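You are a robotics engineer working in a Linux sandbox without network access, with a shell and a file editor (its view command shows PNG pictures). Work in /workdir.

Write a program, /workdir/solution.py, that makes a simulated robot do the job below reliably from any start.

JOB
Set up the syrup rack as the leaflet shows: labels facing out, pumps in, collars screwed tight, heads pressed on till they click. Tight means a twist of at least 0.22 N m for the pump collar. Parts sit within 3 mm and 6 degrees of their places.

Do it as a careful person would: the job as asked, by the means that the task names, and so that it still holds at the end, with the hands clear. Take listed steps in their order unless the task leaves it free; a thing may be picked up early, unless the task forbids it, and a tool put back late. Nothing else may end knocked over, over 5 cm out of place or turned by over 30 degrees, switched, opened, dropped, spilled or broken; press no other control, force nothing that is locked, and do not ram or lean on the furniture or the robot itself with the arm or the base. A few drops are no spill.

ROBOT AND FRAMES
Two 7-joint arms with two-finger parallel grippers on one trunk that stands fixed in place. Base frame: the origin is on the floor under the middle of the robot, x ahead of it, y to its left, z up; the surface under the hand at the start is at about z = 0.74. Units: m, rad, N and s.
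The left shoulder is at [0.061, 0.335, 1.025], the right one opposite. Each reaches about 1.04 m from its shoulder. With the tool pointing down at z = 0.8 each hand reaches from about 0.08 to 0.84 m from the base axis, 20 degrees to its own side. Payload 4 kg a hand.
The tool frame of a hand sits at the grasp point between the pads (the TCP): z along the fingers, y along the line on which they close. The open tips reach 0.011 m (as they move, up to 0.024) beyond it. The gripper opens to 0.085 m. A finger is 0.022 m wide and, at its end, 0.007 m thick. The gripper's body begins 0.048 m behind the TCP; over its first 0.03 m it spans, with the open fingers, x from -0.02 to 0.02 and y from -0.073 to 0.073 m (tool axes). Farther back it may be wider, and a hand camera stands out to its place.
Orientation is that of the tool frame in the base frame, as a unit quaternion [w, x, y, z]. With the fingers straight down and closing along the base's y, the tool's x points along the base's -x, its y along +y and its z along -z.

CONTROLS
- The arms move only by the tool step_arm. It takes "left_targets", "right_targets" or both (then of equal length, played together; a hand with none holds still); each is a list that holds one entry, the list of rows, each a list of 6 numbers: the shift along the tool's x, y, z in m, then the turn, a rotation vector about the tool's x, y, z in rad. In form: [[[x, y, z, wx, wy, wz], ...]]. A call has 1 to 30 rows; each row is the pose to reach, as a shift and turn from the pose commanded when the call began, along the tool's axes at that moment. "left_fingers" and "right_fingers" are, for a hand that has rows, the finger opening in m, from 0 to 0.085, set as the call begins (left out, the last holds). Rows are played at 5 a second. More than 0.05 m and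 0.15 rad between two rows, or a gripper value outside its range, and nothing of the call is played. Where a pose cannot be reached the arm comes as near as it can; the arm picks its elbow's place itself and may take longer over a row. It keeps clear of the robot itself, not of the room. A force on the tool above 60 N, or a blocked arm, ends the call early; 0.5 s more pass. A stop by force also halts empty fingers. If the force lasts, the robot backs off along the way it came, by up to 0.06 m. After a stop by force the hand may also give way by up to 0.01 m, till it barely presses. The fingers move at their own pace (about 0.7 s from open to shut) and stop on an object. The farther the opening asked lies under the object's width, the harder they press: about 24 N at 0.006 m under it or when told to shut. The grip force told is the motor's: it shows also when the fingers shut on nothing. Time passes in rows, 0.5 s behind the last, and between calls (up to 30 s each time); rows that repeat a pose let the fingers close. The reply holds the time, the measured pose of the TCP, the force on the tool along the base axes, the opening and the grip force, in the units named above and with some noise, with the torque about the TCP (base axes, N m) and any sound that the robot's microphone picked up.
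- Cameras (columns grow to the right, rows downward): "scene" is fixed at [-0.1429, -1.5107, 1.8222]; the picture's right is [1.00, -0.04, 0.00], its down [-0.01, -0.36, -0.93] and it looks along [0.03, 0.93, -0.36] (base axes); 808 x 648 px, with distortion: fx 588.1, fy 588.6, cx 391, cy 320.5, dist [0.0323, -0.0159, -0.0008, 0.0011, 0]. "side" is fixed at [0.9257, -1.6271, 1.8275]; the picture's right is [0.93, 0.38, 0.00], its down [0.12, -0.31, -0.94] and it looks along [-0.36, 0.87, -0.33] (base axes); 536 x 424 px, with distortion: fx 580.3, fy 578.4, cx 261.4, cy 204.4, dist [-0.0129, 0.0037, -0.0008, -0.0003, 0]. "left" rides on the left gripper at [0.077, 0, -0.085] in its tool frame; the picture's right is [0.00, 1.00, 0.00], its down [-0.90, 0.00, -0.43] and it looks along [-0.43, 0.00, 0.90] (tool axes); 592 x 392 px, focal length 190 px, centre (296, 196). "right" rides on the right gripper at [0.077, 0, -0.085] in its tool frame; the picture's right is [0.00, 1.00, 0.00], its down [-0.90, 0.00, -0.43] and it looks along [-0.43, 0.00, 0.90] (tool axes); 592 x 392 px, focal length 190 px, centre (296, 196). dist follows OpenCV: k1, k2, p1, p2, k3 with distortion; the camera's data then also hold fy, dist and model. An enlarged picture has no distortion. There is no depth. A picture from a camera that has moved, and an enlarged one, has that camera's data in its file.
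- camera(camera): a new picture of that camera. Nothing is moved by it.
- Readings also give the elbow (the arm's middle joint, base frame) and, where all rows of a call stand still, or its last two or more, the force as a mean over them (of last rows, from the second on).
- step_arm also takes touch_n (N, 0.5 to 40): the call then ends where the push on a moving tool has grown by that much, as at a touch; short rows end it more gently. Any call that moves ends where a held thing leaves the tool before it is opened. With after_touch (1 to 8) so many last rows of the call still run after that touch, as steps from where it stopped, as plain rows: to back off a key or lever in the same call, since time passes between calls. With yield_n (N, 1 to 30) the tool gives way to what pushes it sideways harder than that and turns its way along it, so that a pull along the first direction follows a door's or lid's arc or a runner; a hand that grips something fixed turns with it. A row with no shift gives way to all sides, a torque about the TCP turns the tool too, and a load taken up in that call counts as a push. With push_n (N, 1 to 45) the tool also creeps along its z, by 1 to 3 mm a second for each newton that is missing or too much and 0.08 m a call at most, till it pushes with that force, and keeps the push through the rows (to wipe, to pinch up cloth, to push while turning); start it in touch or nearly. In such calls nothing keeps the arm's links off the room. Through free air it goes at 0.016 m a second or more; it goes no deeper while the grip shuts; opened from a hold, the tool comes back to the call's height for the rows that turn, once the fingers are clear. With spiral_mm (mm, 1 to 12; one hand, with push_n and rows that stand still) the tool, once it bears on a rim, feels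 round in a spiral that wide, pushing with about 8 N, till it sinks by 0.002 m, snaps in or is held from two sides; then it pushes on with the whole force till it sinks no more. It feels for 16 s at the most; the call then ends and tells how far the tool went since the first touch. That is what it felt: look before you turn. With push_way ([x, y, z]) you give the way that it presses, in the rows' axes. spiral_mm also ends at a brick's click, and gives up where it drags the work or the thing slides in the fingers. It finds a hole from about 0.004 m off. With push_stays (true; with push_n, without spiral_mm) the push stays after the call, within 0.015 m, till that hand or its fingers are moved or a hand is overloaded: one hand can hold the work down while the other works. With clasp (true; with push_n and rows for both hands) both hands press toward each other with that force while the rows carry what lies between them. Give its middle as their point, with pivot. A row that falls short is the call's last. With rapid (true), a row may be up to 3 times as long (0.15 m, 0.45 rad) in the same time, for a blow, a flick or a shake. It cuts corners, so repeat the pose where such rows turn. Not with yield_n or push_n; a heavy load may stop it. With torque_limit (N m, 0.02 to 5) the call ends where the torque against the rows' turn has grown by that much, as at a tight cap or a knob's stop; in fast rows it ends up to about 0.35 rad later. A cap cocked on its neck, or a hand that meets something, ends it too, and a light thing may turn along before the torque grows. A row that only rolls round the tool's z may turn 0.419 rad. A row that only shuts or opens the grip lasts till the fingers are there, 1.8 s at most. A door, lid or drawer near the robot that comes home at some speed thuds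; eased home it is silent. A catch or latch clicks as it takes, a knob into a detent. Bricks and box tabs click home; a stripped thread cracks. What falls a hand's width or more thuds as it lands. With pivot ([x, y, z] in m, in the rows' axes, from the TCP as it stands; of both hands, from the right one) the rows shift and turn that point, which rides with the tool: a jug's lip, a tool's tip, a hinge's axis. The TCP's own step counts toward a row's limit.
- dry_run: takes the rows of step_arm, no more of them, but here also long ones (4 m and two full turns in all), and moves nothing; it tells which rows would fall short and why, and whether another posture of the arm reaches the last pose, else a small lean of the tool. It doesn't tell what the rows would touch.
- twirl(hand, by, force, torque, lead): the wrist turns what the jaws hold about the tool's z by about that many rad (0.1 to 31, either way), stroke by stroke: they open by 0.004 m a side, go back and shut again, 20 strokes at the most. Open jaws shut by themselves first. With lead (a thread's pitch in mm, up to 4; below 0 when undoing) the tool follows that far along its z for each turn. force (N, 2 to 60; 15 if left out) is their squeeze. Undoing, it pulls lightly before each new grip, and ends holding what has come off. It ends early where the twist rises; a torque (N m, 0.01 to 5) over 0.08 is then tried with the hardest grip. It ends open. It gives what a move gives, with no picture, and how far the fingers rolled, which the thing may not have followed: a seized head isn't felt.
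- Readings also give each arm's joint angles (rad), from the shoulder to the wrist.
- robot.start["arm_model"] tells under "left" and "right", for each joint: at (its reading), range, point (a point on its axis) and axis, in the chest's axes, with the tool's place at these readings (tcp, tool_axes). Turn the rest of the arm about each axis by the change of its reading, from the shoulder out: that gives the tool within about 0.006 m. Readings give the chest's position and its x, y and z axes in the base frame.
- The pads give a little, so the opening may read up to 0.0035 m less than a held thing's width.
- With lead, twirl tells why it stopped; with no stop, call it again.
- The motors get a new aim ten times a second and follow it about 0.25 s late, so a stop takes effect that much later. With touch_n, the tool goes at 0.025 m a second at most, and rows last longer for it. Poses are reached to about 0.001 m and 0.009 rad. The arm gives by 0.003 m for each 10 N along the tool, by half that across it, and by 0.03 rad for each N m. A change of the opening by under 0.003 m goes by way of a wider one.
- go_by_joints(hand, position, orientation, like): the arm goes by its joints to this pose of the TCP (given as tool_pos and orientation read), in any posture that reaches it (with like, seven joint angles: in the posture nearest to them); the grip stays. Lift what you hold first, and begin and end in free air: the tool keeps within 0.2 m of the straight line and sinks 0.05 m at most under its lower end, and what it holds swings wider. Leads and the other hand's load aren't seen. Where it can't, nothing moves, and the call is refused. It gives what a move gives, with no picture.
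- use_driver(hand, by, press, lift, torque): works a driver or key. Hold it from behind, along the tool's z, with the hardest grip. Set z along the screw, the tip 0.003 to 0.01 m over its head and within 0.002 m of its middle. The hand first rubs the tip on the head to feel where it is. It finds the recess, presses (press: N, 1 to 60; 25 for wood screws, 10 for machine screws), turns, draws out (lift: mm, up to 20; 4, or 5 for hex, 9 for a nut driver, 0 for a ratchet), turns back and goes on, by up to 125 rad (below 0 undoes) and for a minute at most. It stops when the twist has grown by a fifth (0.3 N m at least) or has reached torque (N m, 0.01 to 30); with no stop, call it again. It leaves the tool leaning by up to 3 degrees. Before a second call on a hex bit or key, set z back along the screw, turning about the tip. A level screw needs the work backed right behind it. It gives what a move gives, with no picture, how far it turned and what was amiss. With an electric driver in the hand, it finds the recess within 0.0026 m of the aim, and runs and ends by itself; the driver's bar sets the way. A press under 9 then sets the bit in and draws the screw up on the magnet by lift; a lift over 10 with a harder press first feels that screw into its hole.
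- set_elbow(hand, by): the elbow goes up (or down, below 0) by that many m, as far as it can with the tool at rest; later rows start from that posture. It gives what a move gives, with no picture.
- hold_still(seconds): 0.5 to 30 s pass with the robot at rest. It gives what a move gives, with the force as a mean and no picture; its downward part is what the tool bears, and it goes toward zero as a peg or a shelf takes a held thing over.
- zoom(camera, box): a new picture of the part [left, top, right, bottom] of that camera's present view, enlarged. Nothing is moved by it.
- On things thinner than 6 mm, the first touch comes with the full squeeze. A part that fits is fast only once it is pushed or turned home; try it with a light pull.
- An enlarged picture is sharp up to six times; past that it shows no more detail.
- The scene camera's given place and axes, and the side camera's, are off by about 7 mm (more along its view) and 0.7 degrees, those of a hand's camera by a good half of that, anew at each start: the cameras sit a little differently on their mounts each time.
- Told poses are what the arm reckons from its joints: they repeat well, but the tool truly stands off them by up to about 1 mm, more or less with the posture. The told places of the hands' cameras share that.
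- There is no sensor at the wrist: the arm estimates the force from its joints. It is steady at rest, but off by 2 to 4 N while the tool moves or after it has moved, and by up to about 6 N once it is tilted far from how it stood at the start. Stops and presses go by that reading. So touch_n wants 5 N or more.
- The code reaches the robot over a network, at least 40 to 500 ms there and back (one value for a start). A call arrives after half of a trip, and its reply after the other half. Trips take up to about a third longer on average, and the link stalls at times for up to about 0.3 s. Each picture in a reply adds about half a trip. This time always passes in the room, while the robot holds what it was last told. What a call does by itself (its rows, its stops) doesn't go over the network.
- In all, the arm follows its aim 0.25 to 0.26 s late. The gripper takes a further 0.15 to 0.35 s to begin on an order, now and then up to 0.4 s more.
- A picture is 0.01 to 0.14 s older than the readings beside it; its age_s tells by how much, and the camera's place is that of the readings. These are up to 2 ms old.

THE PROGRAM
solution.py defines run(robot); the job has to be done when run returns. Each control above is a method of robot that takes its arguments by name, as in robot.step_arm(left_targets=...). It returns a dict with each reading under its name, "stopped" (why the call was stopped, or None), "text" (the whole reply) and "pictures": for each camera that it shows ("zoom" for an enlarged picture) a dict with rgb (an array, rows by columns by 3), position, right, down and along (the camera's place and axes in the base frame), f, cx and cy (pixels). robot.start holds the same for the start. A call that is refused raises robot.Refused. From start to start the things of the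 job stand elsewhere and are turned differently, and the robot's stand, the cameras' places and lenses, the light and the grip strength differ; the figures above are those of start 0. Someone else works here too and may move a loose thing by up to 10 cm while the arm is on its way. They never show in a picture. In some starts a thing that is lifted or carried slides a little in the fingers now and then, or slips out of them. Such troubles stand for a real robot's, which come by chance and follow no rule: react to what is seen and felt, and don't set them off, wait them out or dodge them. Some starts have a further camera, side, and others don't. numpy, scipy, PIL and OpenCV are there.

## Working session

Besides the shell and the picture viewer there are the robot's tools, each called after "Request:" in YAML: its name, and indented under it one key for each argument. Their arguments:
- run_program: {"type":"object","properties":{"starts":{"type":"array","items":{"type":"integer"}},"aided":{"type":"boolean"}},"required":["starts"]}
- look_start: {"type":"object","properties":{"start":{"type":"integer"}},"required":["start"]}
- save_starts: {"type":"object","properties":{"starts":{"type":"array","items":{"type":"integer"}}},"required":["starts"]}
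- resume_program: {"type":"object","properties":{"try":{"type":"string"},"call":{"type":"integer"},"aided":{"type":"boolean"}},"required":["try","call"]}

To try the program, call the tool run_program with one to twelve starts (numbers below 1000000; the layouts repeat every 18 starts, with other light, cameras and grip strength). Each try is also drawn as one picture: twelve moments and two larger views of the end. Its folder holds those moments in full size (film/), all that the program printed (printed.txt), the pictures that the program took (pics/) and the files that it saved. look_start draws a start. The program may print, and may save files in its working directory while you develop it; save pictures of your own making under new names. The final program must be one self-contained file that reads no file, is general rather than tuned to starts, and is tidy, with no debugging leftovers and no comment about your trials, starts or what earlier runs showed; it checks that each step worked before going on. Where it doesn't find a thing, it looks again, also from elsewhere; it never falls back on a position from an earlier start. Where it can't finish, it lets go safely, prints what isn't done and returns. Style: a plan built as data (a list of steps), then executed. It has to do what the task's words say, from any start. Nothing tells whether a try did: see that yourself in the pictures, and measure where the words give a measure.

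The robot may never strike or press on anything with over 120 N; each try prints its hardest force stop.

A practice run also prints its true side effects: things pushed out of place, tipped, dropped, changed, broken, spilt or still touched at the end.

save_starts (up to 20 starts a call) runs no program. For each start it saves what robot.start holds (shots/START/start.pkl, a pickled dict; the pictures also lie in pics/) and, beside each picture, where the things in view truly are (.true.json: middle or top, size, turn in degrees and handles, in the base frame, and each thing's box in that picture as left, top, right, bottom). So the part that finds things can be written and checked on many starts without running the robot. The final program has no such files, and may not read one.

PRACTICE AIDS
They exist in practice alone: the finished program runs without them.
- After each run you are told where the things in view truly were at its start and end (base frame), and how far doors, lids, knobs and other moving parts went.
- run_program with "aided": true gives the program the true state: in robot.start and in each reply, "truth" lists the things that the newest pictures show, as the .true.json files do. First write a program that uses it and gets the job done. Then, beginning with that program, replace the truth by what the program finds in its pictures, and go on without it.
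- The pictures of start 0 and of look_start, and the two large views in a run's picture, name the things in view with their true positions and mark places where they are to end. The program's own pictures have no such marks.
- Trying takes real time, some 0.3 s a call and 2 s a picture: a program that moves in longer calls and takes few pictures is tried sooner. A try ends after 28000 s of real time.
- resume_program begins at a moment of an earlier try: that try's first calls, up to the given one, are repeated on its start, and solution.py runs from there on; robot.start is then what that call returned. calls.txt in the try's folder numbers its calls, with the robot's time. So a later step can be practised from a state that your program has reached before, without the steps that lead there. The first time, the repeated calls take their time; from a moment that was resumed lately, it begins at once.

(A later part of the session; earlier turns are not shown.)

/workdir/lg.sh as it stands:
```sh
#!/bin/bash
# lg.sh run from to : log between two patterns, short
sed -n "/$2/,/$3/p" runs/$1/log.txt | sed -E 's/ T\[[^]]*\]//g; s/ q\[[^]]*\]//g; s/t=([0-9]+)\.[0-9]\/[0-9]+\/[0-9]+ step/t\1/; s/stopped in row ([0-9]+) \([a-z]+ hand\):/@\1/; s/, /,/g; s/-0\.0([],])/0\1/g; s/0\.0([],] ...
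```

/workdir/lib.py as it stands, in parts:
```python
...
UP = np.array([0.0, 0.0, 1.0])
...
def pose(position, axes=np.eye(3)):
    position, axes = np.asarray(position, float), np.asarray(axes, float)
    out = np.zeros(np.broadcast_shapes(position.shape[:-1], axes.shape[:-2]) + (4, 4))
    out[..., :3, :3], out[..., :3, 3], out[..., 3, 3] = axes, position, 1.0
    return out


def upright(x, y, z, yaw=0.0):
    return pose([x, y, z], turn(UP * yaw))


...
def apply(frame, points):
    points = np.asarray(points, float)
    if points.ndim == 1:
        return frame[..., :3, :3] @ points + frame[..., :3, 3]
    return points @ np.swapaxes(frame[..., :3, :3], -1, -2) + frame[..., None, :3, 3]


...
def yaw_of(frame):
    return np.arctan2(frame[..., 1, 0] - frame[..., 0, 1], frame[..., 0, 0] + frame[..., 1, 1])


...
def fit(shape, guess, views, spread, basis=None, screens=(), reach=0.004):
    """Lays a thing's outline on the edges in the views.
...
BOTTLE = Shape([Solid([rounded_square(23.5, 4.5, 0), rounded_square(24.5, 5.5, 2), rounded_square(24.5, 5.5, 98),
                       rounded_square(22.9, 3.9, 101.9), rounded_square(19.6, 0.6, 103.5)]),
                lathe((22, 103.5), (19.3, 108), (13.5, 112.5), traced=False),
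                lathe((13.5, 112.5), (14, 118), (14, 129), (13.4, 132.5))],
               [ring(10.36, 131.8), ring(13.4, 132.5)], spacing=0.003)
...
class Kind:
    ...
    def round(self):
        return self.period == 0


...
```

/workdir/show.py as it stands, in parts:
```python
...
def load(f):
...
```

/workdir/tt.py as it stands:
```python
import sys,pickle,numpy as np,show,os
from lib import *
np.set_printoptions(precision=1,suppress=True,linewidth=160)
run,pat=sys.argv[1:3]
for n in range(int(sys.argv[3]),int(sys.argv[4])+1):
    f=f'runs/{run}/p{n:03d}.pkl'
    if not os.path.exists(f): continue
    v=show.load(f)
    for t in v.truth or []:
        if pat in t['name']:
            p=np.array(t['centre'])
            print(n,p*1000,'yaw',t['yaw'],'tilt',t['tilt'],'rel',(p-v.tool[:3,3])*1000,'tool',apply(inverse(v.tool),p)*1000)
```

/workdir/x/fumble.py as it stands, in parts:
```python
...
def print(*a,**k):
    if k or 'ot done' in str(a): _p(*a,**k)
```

```bash
cd /workdir; g(){ ./lg.sh 020_start$1 "STEP $2 " "STEP $(($2+1)) " ${3:-150}; }; g 56 2 | grep -E "^    |touch_n=8" | head -24; echo; g 57 1 | sed -n '/LEG ban.bottle l cost.*put -[0-9]* $/,$p' | grep -E "^    |touch_n=8" | tail -32 | head -16; echo; g 48 6 | grep -E "^    |touch_n=8"
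```

```text
    STEP 2 bottle of the cherry syrup call 216
    read_label True bottle 0.84 [3.4,0.3,0,0,0,2.0]
    LEG che.bottle l cost 6.5 lean 30 take 16 put -80 sway 0 STAGE(0.8316 0.3138 0.7400 y-174 t0.0)(0.4000 0.0100 0.7400 y90 t0.0)
    remeasure True bottle 0.95 [-2.4,0.8,0,0,0,-1.7] bottle 0.95 [0,0,0,0,0,0]
    remeasure True bottle 0.99 [0,0.4,0,0,0,-0.3]
    measure_load None bottle 0.99 [0,-0.2,1.3,0,0,0]
232 t314 touch_n=8 L=7 | [0.3991,0.0167,0.8947] F[3.3,0.1,-3.8] g0.0273/42.0 @5 TOUCH
233 t315 touch_n=8 L=3 | [0.3993,0.0162,0.8948] F[2.9,0.6,-3.8] g0.0273/41.7 @2 TOUCH
    SETBACK something is under the bottle
    measure_load None bottle 0.48 [0.6,-0.2,-0.6,0,0.1,0] bottle 0.93 [-3.5,-1.0,-13.1,-0.1,0.6,0] bottle 0.94 [0,0,-0.2,0,0,0]
240 t328 touch_n=8 L=7 | [0.8263,0.3139,0.8953] F[1.8,1.0,-0.6] g0.0273/41.3 @7 TOUCH
    LEG che.bottle l cost 6.4 lean 30 take 44 put -70 sway 0 STAGE(0.8293 0.3150 0.7400 y-176 t0.0)(0.4000 -0.1100 0.7400 y70 t0.0)
    remeasure True bottle 0.92 [0.7,-1.1,0,0,0,-1.9] bottle 0.92 [0,0,0,0,0,0]
    remeasure True bottle 0.98 [-0.2,0,0,0,0,0]
    measure_load None bottle 0.72 [0.2,0.3,0.5,0.1,0,0]
256 t351 touch_n=8 L=7 | [0.3985,-0.1047,0.8827] F[2.5,0.4,-4.3] g0.0269/42.0 @7 TOUCH
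    LEG che.bottle r cost 1.1 lean 24 take 60 put -10 
    remeasure True bottle 0.94 [0.8,-0.2,0,0,0,-4.4] bottle 0.94 [0,0,0,0,0,-0.1]
    remeasure True bottle 0.90 [1.3,-0.3,0,0,0,0.7]
    measure_load None bottle 0.96 [0.9,0.6,0.5,0,-0.1,0]
    remeasure True rack 0.87 [-0.9,1.5,0,0,0,0.1]
272 t373 touch_n=8 R=7 | [0.7015,-0.0426,0.911] F[1.5,-1.9,-2.1] g0.0273/42.0 @5 TOUCH
273 t375 touch_n=8 R=5 | [0.7012,-0.0427,0.911] F[1.1,-1.9,-2.2] g0.0273/41.7 @3 TOUCH
    measure_load None bottle 0.87 [-0.8,0.9,0.2,0.1,0.7,0]

132 t167 touch_n=8 L=7 | [0.7527,0.0969,0.9107] F[-0.4,0.4,-2.5] g0.0273/42.9 @5 TOUCH
133 t169 touch_n=8 L=5 | [0.7524,0.0967,0.9106] F[-1.1,0.7,-2.3] g0.0273/42.5 @3 TOUCH
136 t173 touch_n=8 L=7 | [0.7523,0.0971,0.9109] F[3.2,0,-3.0] g0.0273/43.2 @5 TOUCH
137 t174 touch_n=8 L=5 | [0.7522,0.0971,0.9109] F[2.7,-0.1,-2.8] g0.0273/42.5 @3 TOUCH
141 t179 touch_n=8 L=7 | [0.7543,0.097,0.9111] F[0.3,-1.3,-3.4] g0.0273/43.1 @5 TOUCH
142 t180 touch_n=8 L=5 | [0.7545,0.0973,0.9107] F[-0.1,-2.0,-3.4] g0.0273/43.1 @3 TOUCH
147 t186 touch_n=8 L=7 | [0.7522,0.0998,0.9134] F[1.3,0.3,-3.7] g0.0273/42.7 @5 TOUCH
148 t187 touch_n=8 L=5 | [0.7517,0.0998,0.913] F[0.7,-1.1,-3.3] g0.0273/43.3 @3 TOUCH
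152 t192 touch_n=8 L=7 | [0.7524,0.095,0.913] F[0.2,-0.3,-2.6] g0.0273/42.5 @5 TOUCH
153 t193 touch_n=8 L=5 | [0.7519,0.0937,0.913] F[-0.1,-0.1,-3.6] g0.0273/42.8 @3 TOUCH
    measure_load None bottle 0.76 [-0.6,0.8,0.8,0.2,0.6,0]
    remeasure True rack 0.92 [0.1,0,0,0,0,0]
161 t202 touch_n=8 L=7 | [0.7521,0.0968,0.9127] F[0.8,-0.5,-3.2] g0.0273/42.8 @5 TOUCH
162 t203 touch_n=8 L=5 | [0.752,0.0967,0.9125] F[1.3,-1.1,-3.4] g0.0267/42.7 @3 TOUCH
    SETBACK the bottle does not go in
    measure_load None bottle 0.67 [1.2,0.7,0.8,0,-0.1,0] bottle 0.72 [-15.0,-2.0,2.1,-1.2,7.2,0] bottle 0.76 [-2.1,-0.3,0.2,-0.2,1.0,0]

    STEP 6 tag of the cherry syrup call 286
    LEG che.tag r cost 3.3 lean 43 take -0 put -0 
    remeasure True tag 0.54 [-2.1,-0.6,0,0,0,0.1] tag 0.53 [-0.6,-0.2,0,0,0,0.1] tag 0.55 [0,-0.8,0,0,0,0]
    remeasure True tag 1.00 [0.1,0.1,0,0,0,-0.1]
    DROP che.tag (0.6111 0.0043 0.8277 y-180 t137.3)
    SETBACK the tag slipped out of the fingers
    EXAMINE tag cherry [ 0.542 -0.021  0.755]
    ADD che.tag(0.5465 -0.0196 0.7401 y179 t1.4)
    LEG che.tag l cost 4.1 lean 43 take -1 put -0 
    remeasure True tag 0.29 [5.7,0.2,0,0,0,0.3] tag 0.50 [5.2,0.6,0,0,0,-0.1] tag 0.57 [0,-0.7,0,0,0,0]
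    remeasure True tag 0.81 [-0.2,3.9,0,0,0,0.4]
    measure_load None tag 0.88 [0,0.2,-1.0,0,-0.4,0]
    remeasure True rack 0.90 [0.3,1.2,0,0,0,0]
318 t454 touch_n=8 L=4 | [0.6394,0.0018,0.8155] F[0,0.4,-0.3] g0.044/33.5 @4 TOUCH
319 t455 touch_n=8 L=3 | [0.6401,0.0018,0.8154] F[1.2,-0.5,-0.8] g0.044/33.5 @3 TOUCH
    measure_load None tag 0.81 [0,0.2,-1.0,0,-0.4,0]
    remeasure True rack 0.89 [0.1,0,0,0,0,0]
325 t461 touch_n=8 L=4 | [0.6404,0.0013,0.8152] F[0,-0.4,-0.8] g0.044/33.8 @4 TOUCH
326 t462 touch_n=8 L=3 | [0.6396,0.0019,0.8154] F[-0.6,-0.3,-0.7] g0.044/33.8 @3 TOUCH
330 t467 touch_n=8 L=4 | [0.6369,0.0018,0.8153] F[-0.2,-0.7,-0.8] g0.044/33.1 @4 TOUCH
331 t468 touch_n=8 L=3 | [0.6382,0.0021,0.8154] F[0.3,-0.2,-0.4] g0.044/33.8 @3 TOUCH
334 t472 touch_n=8 L=4 | [0.6421,0.0005,0.8155] F[-1.4,-1.0,-1.1] g0.044/33.5 @4 TOUCH
335 t473 touch_n=8 L=3 | [0.6421,0.002,0.8153] F[0.3,-0.9,-1.2] g0.044/33.6 @3 TOUCH
339 t478 touch_n=8 L=4 | [0.64,0.0047,0.8136] F[-0.1,0.6,-2.1] g0.044/33.5 @4 TOUCH
340 t479 touch_n=8 L=3 | [0.6396,0.0047,0.8136] F[0.9,0.2,-2.0] g0.044/34.2 @3 TOUCH
345 t485 touch_n=8 L=4 | [0.6401,-0.0008,0.8152] F[0.7,-0.5,-0.5] g0.044/33.4 @4 TOUCH
346 t486 touch_n=8 L=3 | [0.6405,-0.0007,0.8151] F[0.4,-0.2,-1.1] g0.044/33.9 @3 TOUCH
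    measure_load None tag 0.81 [0,0.2,-1.0,0,-0.4,0]
    remeasure True rack 0.93 [0.2,-0.1,0,0,0,0]
353 t493 touch_n=8 L=4 | [0.6406,0.0012,0.8152] F[-0.5,-0.9,-0.8] g0.044/33.5 @4 TOUCH
354 t495 touch_n=8 L=3 | [0.6406,0.0017,0.8153] F[-0.7,-1.2,-1.5] g0.044/33.7 @3 TOUCH
    remeasure True tag 0.73 [0.3,1.0,0,0,0,5.9] tag 0.73 [0,0,0,0,0,0.1] tag 0.73 [0,0,0,0,0,0]
    remeasure False tag 0.51 [2.0,1.0,0,0,0,7.3] tag 0.59 [-0.8,0.3,0,0,0,3.2] tag 0.59 [0,0,0,0,0,0.1]
    remeasure True tag 0.89 [-0.5,1.1,0,0,0,-1.6] tag 0.94 [-0.2,0,0,0,0,1.6] tag 0.94 [0,0,0,0,0,0]
    STEP 7 tag of the mint syrup call 362
```

```bash
cd /workdir; python3 tt.py 020_start56 "cherry bottle" 218 320 | cut -c1-75 | awk '{k=$6" "$8; if(k!=p)print; p=k}'; echo;  python3 tt.py 020_start57 "banana bottle" 115 190 | cut -c1-75| awk '{k=$6" "$8; if(k!=p)print; p=k}'; grep -E "^(12[0-9]|13[0-5]) |^    (remeasure|measure_load|LEG)" runs/020_start57/log.txt | grep -B3 -A14 "^120 " | cut -c1-130
```

```text
218 [829. 316. 806.] yaw 94.0 tilt 0 rel [ 208.5 -132.1 -133.7] tool [ 67.7
228 [400.  10. 846.] yaw 0.0 tilt 0 rel [  0.7  -5.9 -73.5] tool [-31.4   0
236 [825. 315. 831.] yaw 92.0 tilt 1 rel [  2.3   0.8 -88.6] tool [-41.5  -
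244 [829. 315. 807.] yaw 92.0 tilt 0 rel [   4.7    4.6 -128.6] tool [-58.4
252 [ 401. -109.  845.] yaw -25.0 tilt 0 rel [  2.   -4.5 -76.3] tool [-34.
269 [664. -40. 851.] yaw -88.0 tilt 0 rel [  6.9  -2.2 -75.2] tool [-23.4  
276 [648. -36. 853.] yaw -87.0 tilt 1 rel [  5.8  -2.7 -74.5] tool [-24.1  
305 [628. -32. 852.] yaw -86.0 tilt 6 rel [  1.9  -1.2 -74.6] tool [-28.1  
313 [ 398. -115.  846.] yaw -20.0 tilt 7 rel [  0.4   0.9 -74.6] tool [-29.

115 [929. 407. 807.] yaw -60.0 tilt 0 rel [  6.2   1.5 -73.7] tool [-38.4  
118 [705. 115. 852.] yaw -93.0 tilt 0 rel [  6.1  -1.7 -74.3] tool [-38.5  
127 [703. 116. 851.] yaw -94.0 tilt 1 rel [  5.4  -1.4 -74.4] tool [-39.2  
156 [702. 117. 852.] yaw -95.0 tilt 6 rel [  0.6  -0.  -73.5] tool [-42.8  
165 [922. 406. 849.] yaw -65.0 tilt 8 rel [ -1.2   0.5 -72.9] tool [-44.1  
173 [917. 405. 806.] yaw -69.0 tilt 0 rel [  -5.3    3.4 -127. ] tool [-86.
190 [728. 121. 852.] yaw -90.0 tilt 0 rel [  4.9  -4.4 -74.3] tool [-38.4  
    remeasure True bottle 0.96 [0.1, -0.4, 0.0, 0.0, 0.0, 0.2]
    measure_load None bottle 0.96 [1.0, 0.1, 0.6, -0.1, -0.3, -0.0]
    remeasure True rack 0.92 [0.3, 0.1, 0.0, -0.0, 0.0, -0.0]
120 t=153.4/356/20 step L=5 | [0.7516,0.0981,0.9251] F[-0.6,-0.1,-4.4] T[-0.1,-0.12,-0.16] g0.0273/42.6 q[0.3,0.7,-0.1,1.4,0.0,0.4
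121 t=154.4/358/20 step L=2 | [0.752,0.0982,0.9251] F[-1.0,-0.4,-4.5] T[-0.01,-0.18,-0.13] g0.0273/42.7 q[0.3,0.7,-0.1,1.4,0.0,0.4
122 t=155.4/361/20 step L=2 | [0.7522,0.0966,0.9249] F[-0.9,0.1,-4.2] T[-0.04,-0.22,-0.08] g0.0273/43.2 q[0.3,0.7,-0.0,1.4,0.0,0.4
123 t=157.2/365/20 step touch_n=8 L=7 | [0.7523,0.0967,0.9107] F[0.9,-0.4,-2.2] T[0.06,-0.31,-0.13] g0.0273/43.6 q[0.3,0.7,-0.0,1.
124 t=158.4/368/20 step touch_n=8 L=5 | [0.753,0.0966,0.9107] F[1.3,-1.3,-2.4] T[-0.06,-0.29,-0.05] g0.0273/42.7 q[0.3,0.7,-0.0,1.
125 t=160.0/371/20 step L=1 | [0.752,0.0974,0.9276] F[0.7,-1.0,-4.7] T[0.15,-0.04,0.0] g0.0273/42.8 q[0.3,0.7,-0.1,1.4,0.0,0.4,0.0
126 t=161.9/375/20 step L=3 | [0.6975,0.1176,0.9251] F[-1.1,-0.7,-5.7] T[-0.09,-0.45,0.04] g0.0273/42.8 q[0.3,0.6,-0.1,1.6,0.0,0.3
127 zoom left 3.0
    measure_load None bottle 0.94 [0.3, 0.4, 0.4, -0.0, -0.0, -0.0]
128 zoom left 2.2
    remeasure True rack 0.94 [-0.0, -0.4, 0.0, -0.0, 0.0, 0.0]
129 t=163.9/382/20 step L=5 | [0.7517,0.0979,0.926] F[-1.2,-0.6,-4.9] T[0.02,-0.5,-0.01] g0.0273/43.2 q[0.3,0.7,-0.1,1.4,0.0,0.4,0
130 t=164.9/383/20 step L=2 | [0.752,0.0971,0.9241] F[-0.1,-0.7,-4.4] T[0.04,-0.36,-0.19] g0.0273/42.2 q[0.3,0.7,-0.0,1.4,0.0,0.4,
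131 t=165.9/385/20 step L=2 | [0.752,0.0972,0.925] F[-0.8,-0.4,-5.1] T[-0.07,-0.51,-0.26] g0.0273/43.1 q[0.3,0.7,-0.1,1.4,0.0,0.4,
132 t=167.7/388/20 step touch_n=8 L=7 | [0.7527,0.0969,0.9107] F[-0.4,0.4,-2.5] T[-0.17,-0.45,0.0] g0.0273/42.9 q[0.3,0.7,-0.0,1.4
```

```bash
cd /workdir; cat > ry.py <<'E'
from rx import *
R=[];E0=[]
for d in sorted(glob.glob('runs/020_*')+glob.glob('runs/019_*')):
    L=open(d+'/log.txt').read().split('\n')
    for i,l in enumerate(L):
        if l.startswith('    measure_load None bottle') and 'rack' in L[i+2]:
            j=next(j for j in range(i,0,-1) if 'LEG' in L[j])
            if any('measure_load' in x for x in L[j:i]): continue
            n=int(L[i-1].split()[0]); v=show.load(d+'/p%03d.pkl'%n); t=[t for t in v.truth if t['name'].endswith('bottle') and t['name'][:3]==L[j].split()[1][:3]][0]
            out=[]
            for e in(-3,0,3):
                g=upright(*(t['centre']-UP*.0663),np.radians(t['yaw']+90+e)); g=fit(BOTTLE,g,[v],np.array([.001,.001,0,0,0,0]),reach=.003)[0]
                for k in range(2):
                    g,m=fit(BOTTLE,g,[v],np.array([.0005,.0005,.0005,.006,.006,.04]),pose(apply(g,UP*.126)),reach=.004)
                out+=[np.degrees(yaw_of(g))-t['yaw']-90]
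            R.append([t['yaw']+90,*out,m])
R=np.array(R); print(len(R),np.unique(R[:,0],return_counts=True)); print(R[:,1:].mean(0),R[:,1:].std(0),abs(R[:,1:4]).max(0)); print(R[abs(R[:,0])>1].round(1)); print(R[abs(R[:,1:4]).max(1)>1.6].round(1))
E
python3 ry.py
```

```text
91 (array([-5., -3., -1.,  0.,  1.,  2.]), array([ 1,  2,  5, 76,  5,  2]))
[-0.038 -0.017  0.056  0.976] [0.503 0.51  0.543 0.021] [2.15  2.148 2.148]
[[-5.   0.3  0.3  0.3  1. ]
 [ 2.  -0.1 -0.1 -0.1  1. ]
 [ 2.   1.6  1.6  1.6  1. ]
 [-3.  -0.8  0.3  0.3  1. ]
 [-3.  -0.1 -0.1 -0.1  1. ]]
[[ 1.  -1.  -1.7 -1.2  1. ]
 [ 0.  -2.1 -2.1 -2.1  1. ]]
```

```bash
cd /workdir; for a in "49 7" "51 5" "59 4" "59 5"; do set -- $a; sed -n "/STEP $2 /,/STEP $(($2+1)) /p" runs/020_start$1/log.txt | grep -m1 -B9 "not gripped" | grep -E "LEG|zoom|remeas|touch_n|fingers=0.0 " | sed -E 's/ T\[[^]]*\]//g; s/ q\[[^]]*\]//g; s/t=[^ ]* step//' | cut -c1-150; done; for a in "44 5" "47 4"; do set -- $a; ./lg.sh 019_start$1 "STEP $2 " "STEP $(($2+1)) " 140 | sed -n '/ADD/,/not go in/p' | grep -E "^    |touch_n=8" | head -9; done
```

```text
    LEG min.tag l cost 3.5 lean 43 take 6 put 0 
423 zoom left 3.4
    remeasure True tag 0.43 [-2.1, -7.3, 0.0, -0.0, -0.0, -6.6] tag 0.46 [-0.4, 3.6, -0.0, 0.0, 0.0, 1.0] tag 0.46 [0.0, 0.0, -0.0, 0.0, 0.0, 0.0]
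426  touch_n=12 L=5 | [0.5563,0.0176,0.7863] F[-1.6,-0.1,0.1] g0.0551/0.1
427  L=1 Lfingers=0.0 | [0.5562,0.0177,0.7863] F[-1.7,-1.0,-0.6] g0.0382/38.9
    LEG ban.tag r cost 5.1 lean 66 take 5 put 0 
305 zoom right 3.1
    remeasure True tag 0.83 [3.8, 1.0, -0.0, -0.0, -0.0, -4.1] tag 0.81 [0.0, 0.0, -0.0, -0.0, -0.0, -0.0]
308  touch_n=12 R=5 | [0.5383,0.061,0.7681] F[-1.7,-1.5,1.7] g0.0547/0.1
309  R=1 Rfingers=0.0 | [0.5394,0.0613,0.7705] F[1.0,-1.9,4.2] g0.0/19.8
    LEG car.tag r cost 2.0 lean 43 take 0 put -0 
288 zoom right 3.4
    remeasure True tag 0.61 [-2.2, -0.9, -0.0, 0.0, 0.0, -0.1] tag 0.62 [0.0, 0.1, 0.0, 0.0, 0.0, -0.0] tag 0.62 [0.6, -0.0, 0.0, 0.0, 0.0, 0.0]
291  touch_n=12 R=5 | [0.4736,0.0396,0.7862] F[1.5,-0.5,0.5] g0.0553/0.0
292  R=1 Rfingers=0.0 | [0.4735,0.0395,0.7865] F[1.3,-1.0,0.2] g0.0/28.3
    LEG ban.tag r cost 10.4 lean 58 take -162 put 0 
368 zoom right 3.1
    remeasure True tag 0.81 [-3.4, 0.3, -0.0, -0.0, 0.0, 4.2] tag 0.81 [-0.0, 0.1, -0.0, -0.0, 0.0, 0.2]
371  touch_n=12 R=5 | [0.4203,0.2038,0.7679] F[-0.2,1.5,0.7] g0.0556/0.0
372  R=1 Rfingers=0.0 | [0.4202,0.2039,0.768] F[0.1,1.2,1.3] g0.0/30.1
    ADD stem(0.6614 -0.1121 0.7870 y121 t87.8)
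    LEG stem r cost 8.0 lean 50 take 54 put -30 
    remeasure True stem 0.85 [1.0,0.5,0,0,0,0.1]
    remeasure True stem 0.53 [0.3,-2.6,0,0,0,0.2] stem 0.65 [-0.2,-2.1,0,0,0,0] stem 0.67 [0,-1.0,0,0,0,0]
    measure_load None stem 0.66 [-0.6,1.0,0,0.4,0.7,0] stem 0.71 [-1.4,1.1,6.5,0.8,1.4,0] stem 0.69 [-0.1,0,0.6,-0.1,-0.1,0]
    remeasure True bottle 0.98 [0.5,-1.6,0,0,0,1.7] bottle 0.97 [0,0,0,0,0,0.2]
870 t1498 touch_n=8 R=20 | [0.6908,-0.0954,0.919] F[0.6,0.9,0.6] g0.0115/33.8
    measure_load None stem 0.80 [-0.4,0.6,0.3,0.4,0.7,0]
    remeasure True bottle 0.99 [-0.7,0.6,0,0,0,-0.2]
    ADD stem(0.3885 0.2094 0.7533 y37 t84.9)
    LEG stem l cost 8.8 lean 58 take 48 put 70 
    remeasure True stem 0.64 [3.0,1.8,0,0,0,-0.1] stem 0.64 [0.1,0.1,0,0,0,0] stem 0.64 [0,0,0,0,0,0]
    remeasure True stem 0.63 [-0.4,0.2,0,0,0,0.8] stem 0.58 [-1.8,-1.6,0,0,0,0] stem 0.64 [-1.0,-0.8,0,0,0,0]
    measure_load None stem 0.55 [0.8,-0.6,-0.2,0.1,0,0] stem 0.23 [-1.5,-5.4,6.0,-7.8,2.9,0.1] stem 0.27 [-0.1,-0.2,0.4,-0.3,0.1,0]
    remeasure False bottle 0.43 [1.2,2.4,0,0,0,3.5] bottle 0.44 [0,0.1,0,0,0,1.5] bottle 0.43 [0,0,0,0,0,0.5]
    measure_load None stem 0.59 [0.3,-0.5,0,-0.2,0.1,0] stem 0.47 [-1.4,-4.1,6.4,2.9,-1.1,-0.1] stem 0.55 [-0.1,-0.1,0.4,0.2,-0.1,0]
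    remeasure True bottle 0.68 [-0.4,0.8,0,0,0,-0.5] bottle 0.67 [0,0,0,0,0,0.1] bottle 0.67 [0,0,0,0,0,0]
253 t429 touch_n=8 L=21 | [0.6999,0.2143,0.9154] F[2.0,0.3,3.3] g0.0115/28.8
```

```bash
cd /workdir; ls; wc -l src/*
```

```text
all.txt
ba.py
base.py
box.py
box2.py
build.sh
col.py
dbg.sh
dump.py
ed.py
ev.py
fake.py
fall.py
ff.py
fk.sh
g0.py
g1.py
grip.pkl
iktest.py
lab.npy
lab.py
lg.sh
lib.py
libx.py
lint.py
mont.py
moved.py
o1.txt
o2.txt
off.py
pics
plot.py
ra.py
rm.py
ro.py
rt.py
runs
rv.py
rx.py
ry.py
sh2.py
shots
show.py
slides.py
solution.py
src
src_ctx3
src_ctx5
start0
states.txt
summ.py
t.py
t1.py
top0.py
tt.py
tt2.py
v
x
    96 src/00_head.py
   200 src/10_arm.py
   137 src/20_vision.py
   212 src/30_shapes.py
   116 src/35_parts.py
   133 src/40_find.py
   118 src/45_fallen.py
   116 src/50_plan.py
   237 src/55_legs.py
   185 src/60_scene.py
   338 src/70_hands.py
   261 src/80_job.py
  2149 total
```

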